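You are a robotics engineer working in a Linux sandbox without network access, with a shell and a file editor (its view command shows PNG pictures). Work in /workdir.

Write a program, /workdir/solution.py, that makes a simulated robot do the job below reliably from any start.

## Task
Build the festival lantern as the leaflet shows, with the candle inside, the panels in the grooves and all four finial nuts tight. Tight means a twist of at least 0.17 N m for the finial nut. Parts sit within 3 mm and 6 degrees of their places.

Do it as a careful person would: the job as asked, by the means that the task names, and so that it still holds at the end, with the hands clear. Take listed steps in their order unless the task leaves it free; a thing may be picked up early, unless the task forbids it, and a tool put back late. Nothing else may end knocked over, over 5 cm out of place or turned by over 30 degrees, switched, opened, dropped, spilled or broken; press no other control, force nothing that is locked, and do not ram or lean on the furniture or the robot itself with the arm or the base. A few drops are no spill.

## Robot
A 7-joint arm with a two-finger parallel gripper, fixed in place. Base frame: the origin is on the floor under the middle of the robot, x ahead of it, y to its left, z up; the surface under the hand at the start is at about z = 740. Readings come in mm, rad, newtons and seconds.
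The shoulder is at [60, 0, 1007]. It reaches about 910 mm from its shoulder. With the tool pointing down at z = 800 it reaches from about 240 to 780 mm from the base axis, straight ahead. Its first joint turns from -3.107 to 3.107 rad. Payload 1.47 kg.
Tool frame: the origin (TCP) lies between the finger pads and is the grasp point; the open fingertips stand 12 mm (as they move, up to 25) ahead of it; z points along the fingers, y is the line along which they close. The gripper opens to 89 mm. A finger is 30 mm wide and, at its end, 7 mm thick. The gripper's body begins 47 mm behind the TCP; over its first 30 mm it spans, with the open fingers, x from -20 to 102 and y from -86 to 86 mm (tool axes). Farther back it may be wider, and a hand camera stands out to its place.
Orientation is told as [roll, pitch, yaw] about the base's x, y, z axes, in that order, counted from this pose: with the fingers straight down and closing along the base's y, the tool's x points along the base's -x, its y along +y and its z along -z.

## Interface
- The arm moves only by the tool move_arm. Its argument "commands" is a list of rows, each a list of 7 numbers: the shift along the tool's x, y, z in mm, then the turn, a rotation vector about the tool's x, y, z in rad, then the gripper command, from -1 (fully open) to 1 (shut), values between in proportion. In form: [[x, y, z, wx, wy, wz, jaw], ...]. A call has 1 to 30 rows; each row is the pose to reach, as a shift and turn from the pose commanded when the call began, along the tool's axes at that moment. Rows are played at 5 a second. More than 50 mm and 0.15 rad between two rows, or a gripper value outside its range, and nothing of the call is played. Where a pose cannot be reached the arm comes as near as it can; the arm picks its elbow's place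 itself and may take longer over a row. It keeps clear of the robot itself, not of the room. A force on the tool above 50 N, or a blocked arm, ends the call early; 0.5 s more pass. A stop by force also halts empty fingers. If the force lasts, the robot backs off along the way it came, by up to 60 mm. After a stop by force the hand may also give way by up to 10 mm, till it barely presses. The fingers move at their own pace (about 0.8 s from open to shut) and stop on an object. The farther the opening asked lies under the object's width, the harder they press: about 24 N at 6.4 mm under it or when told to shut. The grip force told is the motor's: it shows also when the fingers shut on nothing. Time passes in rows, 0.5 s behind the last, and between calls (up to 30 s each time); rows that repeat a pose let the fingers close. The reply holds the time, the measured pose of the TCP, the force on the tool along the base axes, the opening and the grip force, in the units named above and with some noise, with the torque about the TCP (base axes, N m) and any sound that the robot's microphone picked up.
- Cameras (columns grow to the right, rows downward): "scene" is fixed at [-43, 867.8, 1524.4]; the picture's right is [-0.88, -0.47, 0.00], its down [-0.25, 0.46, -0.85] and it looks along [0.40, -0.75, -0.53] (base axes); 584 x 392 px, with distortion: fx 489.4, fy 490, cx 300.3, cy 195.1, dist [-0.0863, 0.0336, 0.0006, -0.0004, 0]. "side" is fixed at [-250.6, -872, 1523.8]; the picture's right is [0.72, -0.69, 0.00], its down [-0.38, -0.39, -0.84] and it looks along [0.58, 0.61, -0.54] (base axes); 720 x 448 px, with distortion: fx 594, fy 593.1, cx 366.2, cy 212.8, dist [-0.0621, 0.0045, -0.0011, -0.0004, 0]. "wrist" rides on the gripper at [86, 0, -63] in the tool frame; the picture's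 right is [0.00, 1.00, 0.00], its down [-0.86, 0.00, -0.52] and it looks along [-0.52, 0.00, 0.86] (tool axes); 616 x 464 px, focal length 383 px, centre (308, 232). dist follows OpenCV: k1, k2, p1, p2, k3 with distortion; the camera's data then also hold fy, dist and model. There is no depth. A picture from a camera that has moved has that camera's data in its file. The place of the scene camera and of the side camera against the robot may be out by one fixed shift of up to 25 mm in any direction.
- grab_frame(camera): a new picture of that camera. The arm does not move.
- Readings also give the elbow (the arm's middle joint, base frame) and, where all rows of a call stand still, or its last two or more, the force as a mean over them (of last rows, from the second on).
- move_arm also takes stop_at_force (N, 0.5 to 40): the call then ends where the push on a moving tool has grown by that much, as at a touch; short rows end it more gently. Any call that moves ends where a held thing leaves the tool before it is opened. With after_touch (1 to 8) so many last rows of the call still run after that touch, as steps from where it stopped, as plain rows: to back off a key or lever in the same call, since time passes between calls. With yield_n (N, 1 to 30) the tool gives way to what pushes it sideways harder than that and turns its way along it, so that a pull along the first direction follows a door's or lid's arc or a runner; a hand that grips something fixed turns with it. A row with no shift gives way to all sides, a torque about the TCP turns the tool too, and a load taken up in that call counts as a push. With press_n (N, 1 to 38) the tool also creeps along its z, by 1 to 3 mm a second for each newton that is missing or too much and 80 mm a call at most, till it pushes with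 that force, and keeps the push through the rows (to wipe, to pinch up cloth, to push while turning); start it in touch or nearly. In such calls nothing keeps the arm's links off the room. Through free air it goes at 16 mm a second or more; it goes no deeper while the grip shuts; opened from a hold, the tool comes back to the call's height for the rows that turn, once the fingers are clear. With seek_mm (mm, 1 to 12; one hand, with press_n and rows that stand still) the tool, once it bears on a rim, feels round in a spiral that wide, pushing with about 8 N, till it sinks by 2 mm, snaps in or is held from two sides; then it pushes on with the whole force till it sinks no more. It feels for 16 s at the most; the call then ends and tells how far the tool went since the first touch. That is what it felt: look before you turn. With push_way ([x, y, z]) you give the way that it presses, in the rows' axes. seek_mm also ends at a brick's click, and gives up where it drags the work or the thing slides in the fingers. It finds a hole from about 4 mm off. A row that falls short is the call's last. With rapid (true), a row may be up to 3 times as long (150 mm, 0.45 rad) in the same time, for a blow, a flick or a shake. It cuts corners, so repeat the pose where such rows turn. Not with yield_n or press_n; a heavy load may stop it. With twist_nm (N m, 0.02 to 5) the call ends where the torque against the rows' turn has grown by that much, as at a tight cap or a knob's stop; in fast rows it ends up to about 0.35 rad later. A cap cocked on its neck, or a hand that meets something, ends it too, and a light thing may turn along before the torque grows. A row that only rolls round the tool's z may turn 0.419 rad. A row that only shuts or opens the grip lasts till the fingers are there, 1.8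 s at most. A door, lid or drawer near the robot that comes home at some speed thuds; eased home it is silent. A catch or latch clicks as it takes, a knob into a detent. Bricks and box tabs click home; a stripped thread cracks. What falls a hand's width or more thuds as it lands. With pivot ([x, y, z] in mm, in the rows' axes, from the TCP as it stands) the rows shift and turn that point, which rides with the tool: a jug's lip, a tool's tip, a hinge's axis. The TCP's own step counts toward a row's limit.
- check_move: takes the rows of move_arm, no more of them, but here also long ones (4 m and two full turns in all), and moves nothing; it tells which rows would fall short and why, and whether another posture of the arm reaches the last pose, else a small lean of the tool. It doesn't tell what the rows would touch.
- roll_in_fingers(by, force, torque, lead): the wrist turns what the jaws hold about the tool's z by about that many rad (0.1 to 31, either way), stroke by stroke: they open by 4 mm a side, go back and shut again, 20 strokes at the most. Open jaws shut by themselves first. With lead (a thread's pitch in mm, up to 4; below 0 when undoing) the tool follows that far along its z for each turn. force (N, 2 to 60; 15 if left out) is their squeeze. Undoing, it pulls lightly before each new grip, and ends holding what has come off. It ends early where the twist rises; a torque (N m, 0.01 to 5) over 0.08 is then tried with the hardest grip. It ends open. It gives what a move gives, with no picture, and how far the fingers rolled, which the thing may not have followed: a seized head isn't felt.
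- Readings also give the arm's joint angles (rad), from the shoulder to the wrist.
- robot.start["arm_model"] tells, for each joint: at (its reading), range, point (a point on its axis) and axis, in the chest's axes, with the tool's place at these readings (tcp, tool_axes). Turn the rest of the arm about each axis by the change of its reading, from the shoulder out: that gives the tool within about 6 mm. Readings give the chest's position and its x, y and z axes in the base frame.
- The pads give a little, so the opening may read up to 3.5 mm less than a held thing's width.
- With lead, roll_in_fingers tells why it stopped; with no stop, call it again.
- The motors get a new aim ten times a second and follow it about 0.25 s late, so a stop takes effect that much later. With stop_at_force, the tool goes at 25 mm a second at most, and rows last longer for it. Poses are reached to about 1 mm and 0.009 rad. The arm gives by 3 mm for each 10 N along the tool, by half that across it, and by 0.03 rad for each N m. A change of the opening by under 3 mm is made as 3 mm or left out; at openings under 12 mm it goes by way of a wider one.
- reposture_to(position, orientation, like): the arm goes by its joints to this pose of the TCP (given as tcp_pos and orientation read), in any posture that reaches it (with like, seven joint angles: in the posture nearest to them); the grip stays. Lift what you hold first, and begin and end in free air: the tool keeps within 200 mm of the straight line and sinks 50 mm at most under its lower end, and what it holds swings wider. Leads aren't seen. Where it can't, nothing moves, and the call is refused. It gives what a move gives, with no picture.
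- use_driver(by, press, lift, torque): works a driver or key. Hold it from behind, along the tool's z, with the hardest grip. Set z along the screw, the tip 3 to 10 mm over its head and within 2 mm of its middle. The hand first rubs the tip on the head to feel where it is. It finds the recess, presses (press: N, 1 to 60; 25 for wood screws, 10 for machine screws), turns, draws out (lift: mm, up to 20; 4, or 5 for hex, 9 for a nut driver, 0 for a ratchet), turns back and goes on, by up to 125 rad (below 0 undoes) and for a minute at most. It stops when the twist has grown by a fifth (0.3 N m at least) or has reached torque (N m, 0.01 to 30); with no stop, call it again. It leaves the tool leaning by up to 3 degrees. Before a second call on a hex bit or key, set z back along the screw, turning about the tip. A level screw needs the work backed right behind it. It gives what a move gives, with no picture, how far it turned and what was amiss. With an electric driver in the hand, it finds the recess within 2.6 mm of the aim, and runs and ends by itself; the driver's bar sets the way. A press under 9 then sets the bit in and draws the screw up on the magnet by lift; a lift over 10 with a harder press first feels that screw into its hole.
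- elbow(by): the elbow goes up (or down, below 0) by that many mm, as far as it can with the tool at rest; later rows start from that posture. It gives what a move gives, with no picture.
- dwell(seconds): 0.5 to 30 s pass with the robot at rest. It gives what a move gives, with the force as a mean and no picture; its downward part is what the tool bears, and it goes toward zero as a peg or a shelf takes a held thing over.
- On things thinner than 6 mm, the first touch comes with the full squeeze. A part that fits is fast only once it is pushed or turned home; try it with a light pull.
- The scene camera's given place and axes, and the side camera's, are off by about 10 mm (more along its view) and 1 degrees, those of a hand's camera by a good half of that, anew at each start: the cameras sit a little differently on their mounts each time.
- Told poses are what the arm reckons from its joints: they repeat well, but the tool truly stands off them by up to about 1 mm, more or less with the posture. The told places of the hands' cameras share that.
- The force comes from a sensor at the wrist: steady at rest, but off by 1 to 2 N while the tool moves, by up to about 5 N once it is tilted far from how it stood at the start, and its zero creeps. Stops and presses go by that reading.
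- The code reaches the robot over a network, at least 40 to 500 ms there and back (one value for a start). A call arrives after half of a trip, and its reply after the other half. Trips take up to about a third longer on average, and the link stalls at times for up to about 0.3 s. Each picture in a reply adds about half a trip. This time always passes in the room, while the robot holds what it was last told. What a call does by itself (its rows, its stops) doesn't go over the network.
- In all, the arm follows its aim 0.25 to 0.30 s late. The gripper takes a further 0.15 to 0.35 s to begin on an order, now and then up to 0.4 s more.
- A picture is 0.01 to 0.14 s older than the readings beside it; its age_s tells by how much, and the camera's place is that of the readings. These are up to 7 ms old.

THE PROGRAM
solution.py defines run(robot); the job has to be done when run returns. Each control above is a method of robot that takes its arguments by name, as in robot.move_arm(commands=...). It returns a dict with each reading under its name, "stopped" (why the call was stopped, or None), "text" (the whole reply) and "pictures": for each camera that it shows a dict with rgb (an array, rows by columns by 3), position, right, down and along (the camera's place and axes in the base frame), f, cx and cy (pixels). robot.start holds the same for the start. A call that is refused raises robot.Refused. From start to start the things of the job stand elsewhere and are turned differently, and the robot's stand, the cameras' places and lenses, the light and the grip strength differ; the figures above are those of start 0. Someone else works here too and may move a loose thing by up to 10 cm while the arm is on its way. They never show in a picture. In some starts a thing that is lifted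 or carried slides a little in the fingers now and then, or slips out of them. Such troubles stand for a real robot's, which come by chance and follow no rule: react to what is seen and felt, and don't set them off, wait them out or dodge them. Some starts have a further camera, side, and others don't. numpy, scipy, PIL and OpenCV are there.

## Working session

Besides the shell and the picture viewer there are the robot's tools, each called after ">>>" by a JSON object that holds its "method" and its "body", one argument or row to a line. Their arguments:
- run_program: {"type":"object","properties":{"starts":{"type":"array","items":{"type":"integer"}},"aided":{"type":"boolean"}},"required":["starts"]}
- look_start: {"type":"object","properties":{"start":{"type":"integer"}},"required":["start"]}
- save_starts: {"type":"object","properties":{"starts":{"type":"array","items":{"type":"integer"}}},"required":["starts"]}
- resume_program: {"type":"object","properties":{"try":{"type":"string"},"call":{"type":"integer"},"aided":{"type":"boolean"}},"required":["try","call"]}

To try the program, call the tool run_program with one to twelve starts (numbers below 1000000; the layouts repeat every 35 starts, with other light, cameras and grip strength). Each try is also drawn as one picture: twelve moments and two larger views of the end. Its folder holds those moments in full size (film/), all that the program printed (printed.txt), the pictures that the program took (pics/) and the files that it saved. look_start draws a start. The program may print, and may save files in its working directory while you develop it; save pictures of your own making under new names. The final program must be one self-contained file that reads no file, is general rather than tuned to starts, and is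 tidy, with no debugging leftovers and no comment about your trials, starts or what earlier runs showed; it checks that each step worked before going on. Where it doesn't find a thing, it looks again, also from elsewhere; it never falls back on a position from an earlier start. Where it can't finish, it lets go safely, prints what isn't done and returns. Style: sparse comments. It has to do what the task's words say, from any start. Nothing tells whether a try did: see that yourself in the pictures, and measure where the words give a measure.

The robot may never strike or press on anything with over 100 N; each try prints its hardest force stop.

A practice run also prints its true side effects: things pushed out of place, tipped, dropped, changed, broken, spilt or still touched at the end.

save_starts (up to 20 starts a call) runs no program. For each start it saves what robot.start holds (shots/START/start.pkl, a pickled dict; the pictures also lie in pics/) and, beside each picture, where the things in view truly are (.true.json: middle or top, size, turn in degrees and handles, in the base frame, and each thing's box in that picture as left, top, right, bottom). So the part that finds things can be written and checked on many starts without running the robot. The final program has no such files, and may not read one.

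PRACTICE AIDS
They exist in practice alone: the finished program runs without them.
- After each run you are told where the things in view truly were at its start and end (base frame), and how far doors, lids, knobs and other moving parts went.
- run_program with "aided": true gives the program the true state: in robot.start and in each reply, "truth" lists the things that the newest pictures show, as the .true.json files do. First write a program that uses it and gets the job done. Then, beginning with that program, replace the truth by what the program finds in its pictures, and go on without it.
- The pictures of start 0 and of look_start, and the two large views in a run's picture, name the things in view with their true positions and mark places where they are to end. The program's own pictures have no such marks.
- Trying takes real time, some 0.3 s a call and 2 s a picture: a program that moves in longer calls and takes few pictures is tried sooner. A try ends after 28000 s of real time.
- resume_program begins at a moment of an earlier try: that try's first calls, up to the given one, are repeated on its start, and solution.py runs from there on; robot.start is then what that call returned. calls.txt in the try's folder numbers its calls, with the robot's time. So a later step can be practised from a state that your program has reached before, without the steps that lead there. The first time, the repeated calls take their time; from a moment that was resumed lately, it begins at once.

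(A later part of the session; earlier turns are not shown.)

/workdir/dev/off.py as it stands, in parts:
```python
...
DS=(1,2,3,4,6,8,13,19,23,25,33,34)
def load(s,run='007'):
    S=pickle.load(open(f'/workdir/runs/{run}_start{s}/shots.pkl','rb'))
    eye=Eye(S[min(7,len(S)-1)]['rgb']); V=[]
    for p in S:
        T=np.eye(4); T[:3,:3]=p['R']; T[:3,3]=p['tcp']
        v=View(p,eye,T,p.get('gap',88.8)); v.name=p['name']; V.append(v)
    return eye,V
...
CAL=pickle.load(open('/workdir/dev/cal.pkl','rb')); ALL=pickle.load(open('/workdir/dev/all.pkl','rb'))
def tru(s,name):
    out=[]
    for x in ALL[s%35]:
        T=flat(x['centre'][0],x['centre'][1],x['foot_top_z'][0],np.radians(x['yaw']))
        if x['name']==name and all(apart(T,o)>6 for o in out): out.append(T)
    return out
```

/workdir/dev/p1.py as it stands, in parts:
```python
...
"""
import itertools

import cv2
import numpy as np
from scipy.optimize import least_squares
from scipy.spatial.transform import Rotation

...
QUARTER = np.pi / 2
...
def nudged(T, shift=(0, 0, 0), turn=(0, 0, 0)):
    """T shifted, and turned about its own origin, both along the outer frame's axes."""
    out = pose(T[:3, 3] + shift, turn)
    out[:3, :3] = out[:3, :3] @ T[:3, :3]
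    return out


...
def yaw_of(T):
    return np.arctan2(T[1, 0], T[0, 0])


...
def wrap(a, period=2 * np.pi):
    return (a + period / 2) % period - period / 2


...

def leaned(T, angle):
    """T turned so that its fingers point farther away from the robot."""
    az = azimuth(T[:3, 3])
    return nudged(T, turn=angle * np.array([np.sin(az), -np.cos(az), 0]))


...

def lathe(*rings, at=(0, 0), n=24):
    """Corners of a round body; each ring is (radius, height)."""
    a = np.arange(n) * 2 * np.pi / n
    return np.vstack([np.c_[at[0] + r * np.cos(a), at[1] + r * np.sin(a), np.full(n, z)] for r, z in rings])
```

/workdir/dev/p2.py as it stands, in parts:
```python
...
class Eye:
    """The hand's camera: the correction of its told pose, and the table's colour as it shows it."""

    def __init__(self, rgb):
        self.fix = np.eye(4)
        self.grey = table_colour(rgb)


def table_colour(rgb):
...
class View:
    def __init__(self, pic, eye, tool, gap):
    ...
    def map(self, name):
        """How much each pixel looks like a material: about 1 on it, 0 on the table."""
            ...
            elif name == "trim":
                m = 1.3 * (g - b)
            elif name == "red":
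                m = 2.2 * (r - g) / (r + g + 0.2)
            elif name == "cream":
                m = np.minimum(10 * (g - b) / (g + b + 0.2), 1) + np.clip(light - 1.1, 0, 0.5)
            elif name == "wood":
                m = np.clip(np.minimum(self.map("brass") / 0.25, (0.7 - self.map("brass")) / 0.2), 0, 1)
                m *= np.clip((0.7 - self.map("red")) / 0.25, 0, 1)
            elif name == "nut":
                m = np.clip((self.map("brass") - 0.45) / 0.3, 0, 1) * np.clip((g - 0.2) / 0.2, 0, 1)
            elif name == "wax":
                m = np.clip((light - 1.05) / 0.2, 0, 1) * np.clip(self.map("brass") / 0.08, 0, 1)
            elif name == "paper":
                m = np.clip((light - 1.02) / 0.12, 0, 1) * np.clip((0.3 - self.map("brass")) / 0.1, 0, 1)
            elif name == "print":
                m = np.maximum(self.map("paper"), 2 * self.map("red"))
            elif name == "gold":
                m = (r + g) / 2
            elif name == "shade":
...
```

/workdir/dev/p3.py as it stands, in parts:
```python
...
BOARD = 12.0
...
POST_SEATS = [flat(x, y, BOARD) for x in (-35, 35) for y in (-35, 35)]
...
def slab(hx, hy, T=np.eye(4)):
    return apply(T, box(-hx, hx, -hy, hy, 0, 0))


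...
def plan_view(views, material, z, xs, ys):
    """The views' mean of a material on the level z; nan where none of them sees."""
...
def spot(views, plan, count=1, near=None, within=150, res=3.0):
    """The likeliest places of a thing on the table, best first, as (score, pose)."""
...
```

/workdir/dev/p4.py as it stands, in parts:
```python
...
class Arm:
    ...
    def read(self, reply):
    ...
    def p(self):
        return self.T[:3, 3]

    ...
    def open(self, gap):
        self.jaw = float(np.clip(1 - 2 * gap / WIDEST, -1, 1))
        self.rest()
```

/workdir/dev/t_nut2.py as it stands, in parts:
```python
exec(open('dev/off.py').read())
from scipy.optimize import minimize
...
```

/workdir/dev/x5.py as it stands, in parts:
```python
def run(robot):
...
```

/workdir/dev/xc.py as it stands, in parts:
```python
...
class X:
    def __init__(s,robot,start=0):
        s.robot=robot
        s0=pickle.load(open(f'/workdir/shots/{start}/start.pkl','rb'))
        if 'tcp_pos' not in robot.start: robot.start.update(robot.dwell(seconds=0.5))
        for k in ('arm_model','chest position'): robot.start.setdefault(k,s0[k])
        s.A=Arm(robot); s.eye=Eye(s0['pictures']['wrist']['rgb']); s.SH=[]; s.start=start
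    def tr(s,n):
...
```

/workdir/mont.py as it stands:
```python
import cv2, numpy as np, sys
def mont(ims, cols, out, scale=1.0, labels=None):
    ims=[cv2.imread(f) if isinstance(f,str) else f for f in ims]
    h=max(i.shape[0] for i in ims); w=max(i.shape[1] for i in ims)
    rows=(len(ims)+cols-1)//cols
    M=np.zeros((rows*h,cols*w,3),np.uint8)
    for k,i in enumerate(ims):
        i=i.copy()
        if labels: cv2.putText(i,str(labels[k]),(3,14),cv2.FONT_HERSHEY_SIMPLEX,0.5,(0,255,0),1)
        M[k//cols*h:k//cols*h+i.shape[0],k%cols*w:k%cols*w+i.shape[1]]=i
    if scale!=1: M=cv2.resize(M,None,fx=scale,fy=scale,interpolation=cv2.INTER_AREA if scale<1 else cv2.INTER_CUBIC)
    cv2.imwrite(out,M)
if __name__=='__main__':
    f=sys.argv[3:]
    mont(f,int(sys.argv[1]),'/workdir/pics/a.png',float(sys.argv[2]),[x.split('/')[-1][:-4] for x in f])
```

```bash
cd /workdir
python3 - <<'EOF'
s=open('dev/p1.py').read()
s=s.replace("import itertools\n\n","import itertools\nfrom dataclasses import dataclass\n\n").replace("from scipy.optimize import least_squares\n","")
s=s.replace('''def leaned(T, angle):''','''def lifted(T, height):
    return nudged(T, (0, 0, height))


def leaned(T, angle):''')
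s=s.replace('''def lathe(''','''def grid(x0, x1, y0, y1, z0, z1, step):
    axes = [np.linspace(a, b, int(np.ceil((b - a) / step)) + 1) for a, b in ((x0, x1), (y0, y1), (z0, z1))]
    return np.stack(np.meshgrid(*axes), -1).reshape(-1, 3)


def lathe(''')
open('dev/p1.py','w').write(s)
s=open('dev/p2.py').read()
s=s.replace('''    def __init__(self, rgb):
        self.fix = np.eye(4)
        self.grey = table_colour(rgb)
''','''    def __init__(self, pictures):
        self.fix = np.eye(4)
        greys = sorted((c for c in map(table_colour, pictures) if c is not None), key=lambda c: c[0] / c[2])
        self.grey = np.median(greys[:3], 0)
''')
s=s.replace('''                m *= np.clip((0.7 - self.map("red")) / 0.25, 0, 1)
''','''                m *= np.clip((0.7 - self.map("red")) / 0.25, 0, 1)
            elif name == "board":
                m = np.where((g < 0.6) & (self.map("red") > 0.3), np.float32(np.nan), self.map("wood"))
''')
open('dev/p2.py','w').write(s)
s=open('dev/off.py').read()
s=s.replace("eye=Eye(S[min(7,len(S)-1)]['rgb'])","eye=Eye([p['rgb'] for p in S[:7]])")
open('dev/off.py','w').write(s)
s=open('dev/xc.py').read()
s=s.replace("Eye(s0['pictures']['wrist']['rgb'])","Eye([s0['pictures']['wrist']['rgb']])")
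open('dev/xc.py','w').write(s)
EOF
python3 - <<'EOF'
exec(open('/workdir/dev/off.py').read())
import time
BP={'panel holder':([("board",BOARD,[slab(50,95)])],np.pi),'post holder':([("board",BOARD,[slab(60,60)])],QUARTER),'finial holder':([("board",BOARD,[slab(25,100)])],np.pi)}
for s in DS:
    eye,V=load(s); g0=table_colour(V[7].rgb); eye.fix=CAL[s][0]; V=[v for v in V if v.name=='survey']
    print(s,(eye.grey/g0).round(2),end=' ')
    for k,pl in BP.items():
        r=spot(V,pl,count=3); print('|',k[:5],[round(float(a),2) for a,b in r],end=' ')
        T=r[0][1]
        if k=='post holder':
            c=np.mean([P[:2,3] for P in tru(s,'grooved post')],0); print((T[:2,3]-c).round(),end=' ')
            print([round(float(np.nanmean(plan_view(V,'dark',850,(T@S)[0,3]+np.arange(-4,5,2.),(T@S)[1,3]+np.arange(-4,5,2.)))),1) for S in POST_SEATS],end='')
        if k=='panel holder':
            c=np.mean([P[:2,3] for P in tru(s,'lantern panel')],0); print((T[:2,3]-c).round(),round(np.degrees(wrap(yaw_of(T)-yaw_of(tru(s,'lantern panel')[0]),np.pi))),end=' ')
    print()
EOF
```

```text
1 [1.11 1.11 1.11] | panel [0.47, 0.45, 0.42] [142. -88.] 0 | post  [0.69, 0.42, 0.41] [ 2. -1.] [0.8, 0.7, 0.8, 0.8]| finia [0.79, 0.49, 0.48] 
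2 [0.99 0.99 0.99] | panel [0.45, 0.44, 0.41] [ 132. -113.] 25 | post  [0.74, 0.43, 0.42] [ 2. -1.] [0.8, 0.7, 0.7, 0.8]| finia [0.77, 0.48, 0.47] 
3 [1.03 1.04 1.04] | panel [0.47, 0.41, 0.39] [  -0. -154.] -2 | post  [0.63, 0.38, 0.36] [4. 2.] [nan, nan, 0.8, 0.8]| finia [0.79, 0.46, 0.45] 
4 [1.05 1.04 1.05] | panel [0.46, 0.42, 0.42] [  51. -216.] -40 | post  [0.78, 0.4, 0.36] [-0.  2.] [0.8, 0.7, 0.8, 0.7]| finia [0.8, 0.45, 0.44] 
6 [1.01 1.01 1.02] | panel [0.46, 0.43, 0.43] [172. -20.] -4 | post  [0.79, 0.41, 0.4] [-1.  1.] [0.8, 0.7, 0.7, 0.8]| finia [0.79, 0.47, 0.44] 
8 [1.04 1.06 1.05] | panel [0.46, 0.44, 0.41] [ -43. -163.] 25 | post  [0.74, 0.39, 0.38] [2. 2.] [0.8, 0.7, 0.7, 0.8]| finia [0.83, 0.52, 0.5] 
13 [1.08 1.08 1.08] | panel [0.46, 0.45, 0.41] [  95. -220.] 10 | post  [0.74, 0.41, 0.4] [-0. -0.] [0.8, 0.8, 0.8, 0.8]| finia [0.8, 0.5, 0.49] 
19 [1.04 1.04 1.05] | panel [0.43, 0.4, 0.37] [108. -74.] -8 | post  [0.7, 0.41, 0.4] [ 1. -3.] [0.8, 0.9, 0.8, 0.9]| finia [0.77, 0.44, 0.43] 
23 [1.02 1.03 1.02] | panel [0.46, 0.43, 0.41] [ 115. -146.] -17 | post  [0.76, 0.42, 0.39] [ 2. -0.] [0.7, 0.7, 0.8, 0.8]| finia [0.79, 0.5, 0.47] 
25 [1.2  1.2  1.19] | panel [0.48, 0.41, 0.37] [  74. -186.] -15 | post  [0.76, 0.43, 0.37] [ 0. -2.] [0.8, 0.7, 0.8, 0.8]| finia [0.78, 0.48, 0.48] 
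33 [0.94 0.95 0.95] | panel [0.46, 0.42, 0.39] [ 118. -147.] 13 | post  [0.76, 0.43, 0.41] [-0.  0.] [0.8, 0.7, 0.7, 0.8]| finia [0.81, 0.52, 0.48] 
34 [1.14 1.15 1.14] | panel [0.46, 0.43, 0.43] [  62. -118.] -14 | post  [0.75, 0.4, 0.37] [ 1. -0.] [0.8, 0.7, 0.7, 0.7]| finia [0.82, 0.48, 0.46] <stdin>:12: RuntimeWarning: Mean of empty slice
```

```bash
cd /workdir && cat dev/p1.py dev/p2.py
```

```text
"""Builds the festival lantern: candle, four posts, four panels, roof, four finial nuts.

Lengths are in mm, angles in rad, poses are 4 x 4 matrices. Parts are found with the hand's
camera by fitting their outlines; each is seated by feel and then checked.
"""
import itertools
from dataclasses import dataclass

import cv2
import numpy as np
from scipy.spatial.transform import Rotation

TABLE = 740.0
SHOULDER = np.array([60.0, 0.0, 1007.0])
UP = np.array([0.0, 0.0, 1.0])
QUARTER = np.pi / 2


# ---------------------------------------------------------------- geometry

def pose(p=(0, 0, 0), w=(0, 0, 0)):
    T = np.eye(4)
    T[:3, :3] = cv2.Rodrigues(np.array(w, float))[0]
    T[:3, 3] = p
    return T


def flat(x, y, z, yaw=0.0):
    return pose((x, y, z), (0, 0, yaw))


def inv(T):
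    out = np.eye(4)
    out[:3, :3] = T[:3, :3].T
    out[:3, 3] = -T[:3, :3].T @ T[:3, 3]
    return out


def apply(T, X):
    return np.asarray(X, float) @ T[:3, :3].T + T[:3, 3]


def nudged(T, shift=(0, 0, 0), turn=(0, 0, 0)):
    """T shifted, and turned about its own origin, both along the outer frame's axes."""
    out = pose(T[:3, 3] + shift, turn)
    out[:3, :3] = out[:3, :3] @ T[:3, :3]
    return out


def rotvec(T):
    return Rotation.from_matrix(T[:3, :3]).as_rotvec()


def yaw_of(T):
    return np.arctan2(T[1, 0], T[0, 0])


def tilt_of(T):
    return np.arccos(np.clip(T[2, 2], -1, 1))


def wrap(a, period=2 * np.pi):
    return (a + period / 2) % period - period / 2


def apart(A, B):
    return np.linalg.norm(A[:2, 3] - B[:2, 3])


def azimuth(p):
    return np.arctan2(p[1] - SHOULDER[1], p[0] - SHOULDER[0])


def radius(p):
    return np.hypot(p[0] - SHOULDER[0], p[1] - SHOULDER[1])


def downward(p, heading):
    """Tool pose with the fingers straight down and the camera side toward `heading`."""
    return flat(*p, heading) @ np.diag([1.0, -1, -1, 1])


def lifted(T, height):
    return nudged(T, (0, 0, height))


def leaned(T, angle):
    """T turned so that its fingers point farther away from the robot."""
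    az = azimuth(T[:3, 3])
    return nudged(T, turn=angle * np.array([np.sin(az), -np.cos(az), 0]))


def box(x0, x1, y0, y1, z0, z1):
    return np.array(list(itertools.product((x0, x1), (y0, y1), (z0, z1))), float)


def grid(x0, x1, y0, y1, z0, z1, step):
    axes = [np.linspace(a, b, int(np.ceil((b - a) / step)) + 1) for a, b in ((x0, x1), (y0, y1), (z0, z1))]
    return np.stack(np.meshgrid(*axes), -1).reshape(-1, 3)


def lathe(*rings, at=(0, 0), n=24):
    """Corners of a round body; each ring is (radius, height)."""
    a = np.arange(n) * 2 * np.pi / n
    return np.vstack([np.c_[at[0] + r * np.cos(a), at[1] + r * np.sin(a), np.full(n, z)] for r, z in rings])


# ---------------------------------------------------------------- pictures

class Eye:
    """The hand's camera: the correction of its told pose, and the table's colour as it shows it."""

    def __init__(self, pictures):
        self.fix = np.eye(4)
        greys = sorted((c for c in map(table_colour, pictures) if c is not None), key=lambda c: c[0] / c[2])
        self.grey = np.median(greys[:3], 0)


def table_colour(rgb):
    px = rgb[:320:4, ::4].reshape(-1, 3).astype(float)
    top = px.max(1)
    plain = px[(top - px.min(1) < 0.28 * top) & (top > 80)]
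    if len(plain) < 200:
        return None
    cool = plain[:, 2] / plain[:, 0]
    return np.median(plain[cool >= np.median(cool)], 0)


class View:
    def __init__(self, pic, eye, tool, gap):
        self.eye, self.tool, self.gap = eye, tool, gap
        self.f, self.centre = pic["f"], np.array([pic["cx"], pic["cy"]]) - 0.5
        axes = np.array([pic["right"], pic["down"], pic["along"]]).T
        self.told = pose(pic["position"], Rotation.from_matrix(axes).as_rotvec())
        here = table_colour(pic["rgb"])
        gain = 1.0 if here is None else np.clip(here.mean() / eye.grey.mean(), 0.75, 1.3)
        self.rgb = pic["rgb"]
        self.white = (eye.grey * gain).astype(np.float32)
        self.h, self.w = self.rgb.shape[:2]
        self.maps = {}

    @property
    def pose(self):
        return self.told @ self.eye.fix

    def project(self, X, camera=None):
        Y = apply(inv(self.pose if camera is None else camera), X)
        return Y[..., :2] / np.maximum(Y[..., 2:], 1.0) * self.f + self.centre

    def rays(self, uv):
        d = (np.asarray(uv, float) - self.centre) / self.f
        return np.concatenate([d, np.ones_like(d[..., :1])], -1) @ self.pose[:3, :3].T

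    def on_level(self, uv, z):
        d, o = self.rays(uv), self.pose[:3, 3]
        return o + d * (z - o[2]) / np.minimum(d[..., 2:], -1e-3)

    def map(self, name):
        """How much each pixel looks like a material: about 1 on it, 0 on the table."""
        if name not in self.maps:
            r, g, b = cv2.split(cv2.GaussianBlur(self.rgb.astype(np.float32), (0, 0), 0.6) / self.white)
            light = (r + g + b) / 3
            if name == "brass":
                m = 1.6 * (g - b) / (g + b + 0.2)
            elif name == "trim":
                m = 1.3 * (g - b)
            elif name == "red":
                m = 2.2 * (r - g) / (r + g + 0.2)
            elif name == "cream":
                m = np.minimum(10 * (g - b) / (g + b + 0.2), 1) + np.clip(light - 1.1, 0, 0.5)
            elif name == "wood":
                m = np.clip(np.minimum(self.map("brass") / 0.25, (0.7 - self.map("brass")) / 0.2), 0, 1)
                m *= np.clip((0.7 - self.map("red")) / 0.25, 0, 1)
            elif name == "board":
                m = np.where((g < 0.6) & (self.map("red") > 0.3), np.float32(np.nan), self.map("wood"))
            elif name == "nut":
                m = np.clip((self.map("brass") - 0.45) / 0.3, 0, 1) * np.clip((g - 0.2) / 0.2, 0, 1)
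            elif name == "wax":
                m = np.clip((light - 1.05) / 0.2, 0, 1) * np.clip(self.map("brass") / 0.08, 0, 1)
            elif name == "paper":
                m = np.clip((light - 1.02) / 0.12, 0, 1) * np.clip((0.3 - self.map("brass")) / 0.1, 0, 1)
            elif name == "print":
                m = np.maximum(self.map("paper"), 2 * self.map("red"))
            elif name == "gold":
                m = (r + g) / 2
            elif name == "shade":
                m = np.log(self.map("gold") + 0.15)
            elif name == "dark":
                m = 1.4 * (1 - g)
            elif name == "hole":
                m = 2 * (1 - r)
            else:
                m = light
            self.maps[name] = m
        return self.maps[name]

    def sample(self, image, uv, border=np.nan):
        uv = uv.astype(np.float32)
        return cv2.remap(image, uv[..., 0], uv[..., 1], cv2.INTER_LINEAR,
                         borderMode=cv2.BORDER_CONSTANT, borderValue=(border,) * 3)

    def paint(self, polygons, grow=0):
        mask = np.zeros((self.h, self.w), np.uint8)
        for uv in polygons:
            hull = cv2.convexHull(np.clip(uv * 16, -2e5, 2e5).round().astype(np.int32))
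            cv2.fillConvexPoly(mask, hull, 1, shift=4)
        return cv2.dilate(mask, np.ones((2 * grow + 1,) * 2, np.uint8)) if grow else mask

    def blind(self):
        """Pixels that the fingers cover."""
        if "blind" not in self.maps:
            self.maps["blind"] = self.paint([self.project(apply(self.tool, p)) for p in fingers(self.gap)], 4)
        return self.maps["blind"]


def fingertip(gap):
    return np.interp(gap, [0, 4, 13, 24, 36, 44, 55, 66.7, 78, 88.8],
                     [24.2, 24.6, 24.9, 25.0, 24.3, 23.5, 21.7, 19.2, 16.0, 12.0])


def fingers(gap):
    y, z = gap / 2, fingertip(gap)
    one = np.vstack([box(-15, 15, y, y + 7, z, z), box(-17, 17, y, y + 24, z - 60, z - 60)])
    return [one, one * [1, -1, 1]]


def edge_points(view, shape, T, hidden, reach, spacing=3.0):
    """Outline points of a shape (own frame), their normals, and where the picture has that edge."""
    uvs = [view.project(apply(T, corners)) for corners, _ in shape]
    covered = view.blind() | view.paint([view.project(X) for X in hidden], 2)
    steps = np.arange(-reach - 1.5, reach + 1.51, 0.5)
    out = []
    for material in sorted({m for _, m in shape if m}):
        X, N = [], []
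        for (corners, m), uv in zip(shape, uvs):
            if m != material or np.abs(uv).max() > 5000:
                continue
            ring = cv2.convexHull(uv.astype(np.float32), returnPoints=False)[:, 0]
            ring = np.r_[ring, ring[0]]
            d = np.diff(uv[ring], axis=0)
            along = np.r_[0, np.cumsum(np.linalg.norm(d, axis=1) + 1e-9)]
            n = max(3, int(along[-1] / spacing))
            s = (np.arange(n) + 0.5) * along[-1] / n
            k = np.searchsorted(along, s) - 1
            length = (along[k + 1] - along[k])[:, None]
            t = (s - along[k])[:, None] / length
            X.append(corners[ring[k]] * (1 - t) + corners[ring[k + 1]] * t)
            N.append(d[k, ::-1] * [1, -1] / length)
        if not X:
            continue
        X, N = np.vstack(X), np.vstack(N)
        uv = view.project(apply(T, X))
        solid = view.paint([u for (_, m), u in zip(shape, uvs) if m == material])
        other = view.paint([u for (_, m), u in zip(shape, uvs) if not m], 1)
        free = view.sample(solid, (uv + 2 * N)[None], 1)[0] == 0
        free &= view.sample(covered | other, uv[None], 1)[0] == 0
        if not free.any():
            continue
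        X, N, uv = X[free], N[free], uv[free]
        line = uv[:, None] + steps[:, None] * N[:, None]
        side = N[:, None, ::-1] * [1, -1]
        profile = sum(view.sample(view.map(material), line + k * side) for k in (-1, 0, 1)) / 3
        seen = np.isfinite(profile).all(1)
        X, N, uv, profile = X[seen], N[seen], uv[seen], profile[seen]
        drop, at = profile[:, :-4] - profile[:, 4:], steps[2:-2]
        k = 1 + np.argmax((drop * (1 - 0.4 * (at / reach) ** 2))[:, 1:-1], 1)
        a, b, c = (drop[np.arange(len(k)), k + j] for j in (-1, 0, 1))
        offset = at[k] + 0.25 * np.clip((c - a) / np.maximum(2 * b - a - c, 1e-6), -2, 2)
        weight = np.clip((b - 0.06) / 0.14, 0, 1) * (b >= np.maximum(a, c) - 0.01)
        out.append((X, N, uv + offset[:, None] * N, weight))
    if not out:
        return np.zeros((0, 3)), np.zeros((0, 2)), np.zeros((0, 2)), np.zeros(0)
    return tuple(np.concatenate(part) for part in zip(*out))


def misfit(view, T, edges, camera=None):
    X, N, found, _ = edges
    return ((found - view.project(apply(T, X), camera)) * N).sum(1)


ON_TABLE = (30, 30, 0, 0, 0, 0.3)
ROUND = (30, 30, 0, 0, 0, 0)


def fit(views, shape, T, leeway=ON_TABLE, hidden=(), reaches=(8, 4, 2.5)):
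    """Moves a shape onto the pictures' edges. Gives its pose, the share of outline that fits, and its count."""
    leeway = np.array(leeway, float)
    free = leeway > 0
    x = np.zeros(free.sum() + 1)

    def placed(x):
        d = np.zeros(6)
        d[free] = x[:-1] * leeway[free]
        return nudged(T, d[:3], d[3:])

    for reach in reaches:
        edges = [edge_points(v, shape, placed(x), hidden, reach) for v in views]
        weight = np.concatenate([e[3] for e in edges])
        if weight.sum() < 8:
            return T, 0.0, 0

        def errors(x):
            P = placed(x)
            return np.concatenate([misfit(v, P, e) for v, e in zip(views, edges)]) - x[-1]

        x = robust_solve(errors, x, weight, np.r_[np.ones(len(x) - 1), 4.0], reach / 4)
    good = (np.abs(errors(x)) < 1.2) & (weight > 0.3)
    return placed(x), good.mean(), int(good.sum())


def robust_solve(errors, x, weight, prior, scale):
    """Least squares that discounts errors beyond `scale`, with a pull of each unknown toward zero."""
    for _ in range(2):
        e = errors(x)
        J = np.stack([(errors(x + step) - e) / 1e-4 for step in np.eye(len(x)) * 1e-4], 1)
        dx = np.zeros(len(x))
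        for widen in (4, 2, 1, 1, 1, 1):
            w = weight / (1 + ((e + J @ dx) / (scale * widen)) ** 2)
            dx = -np.linalg.solve(J.T @ (J * w[:, None]) + np.diag(prior ** 2), J.T @ (w * e) + prior ** 2 * x)
        x = x + dx
    return x
```

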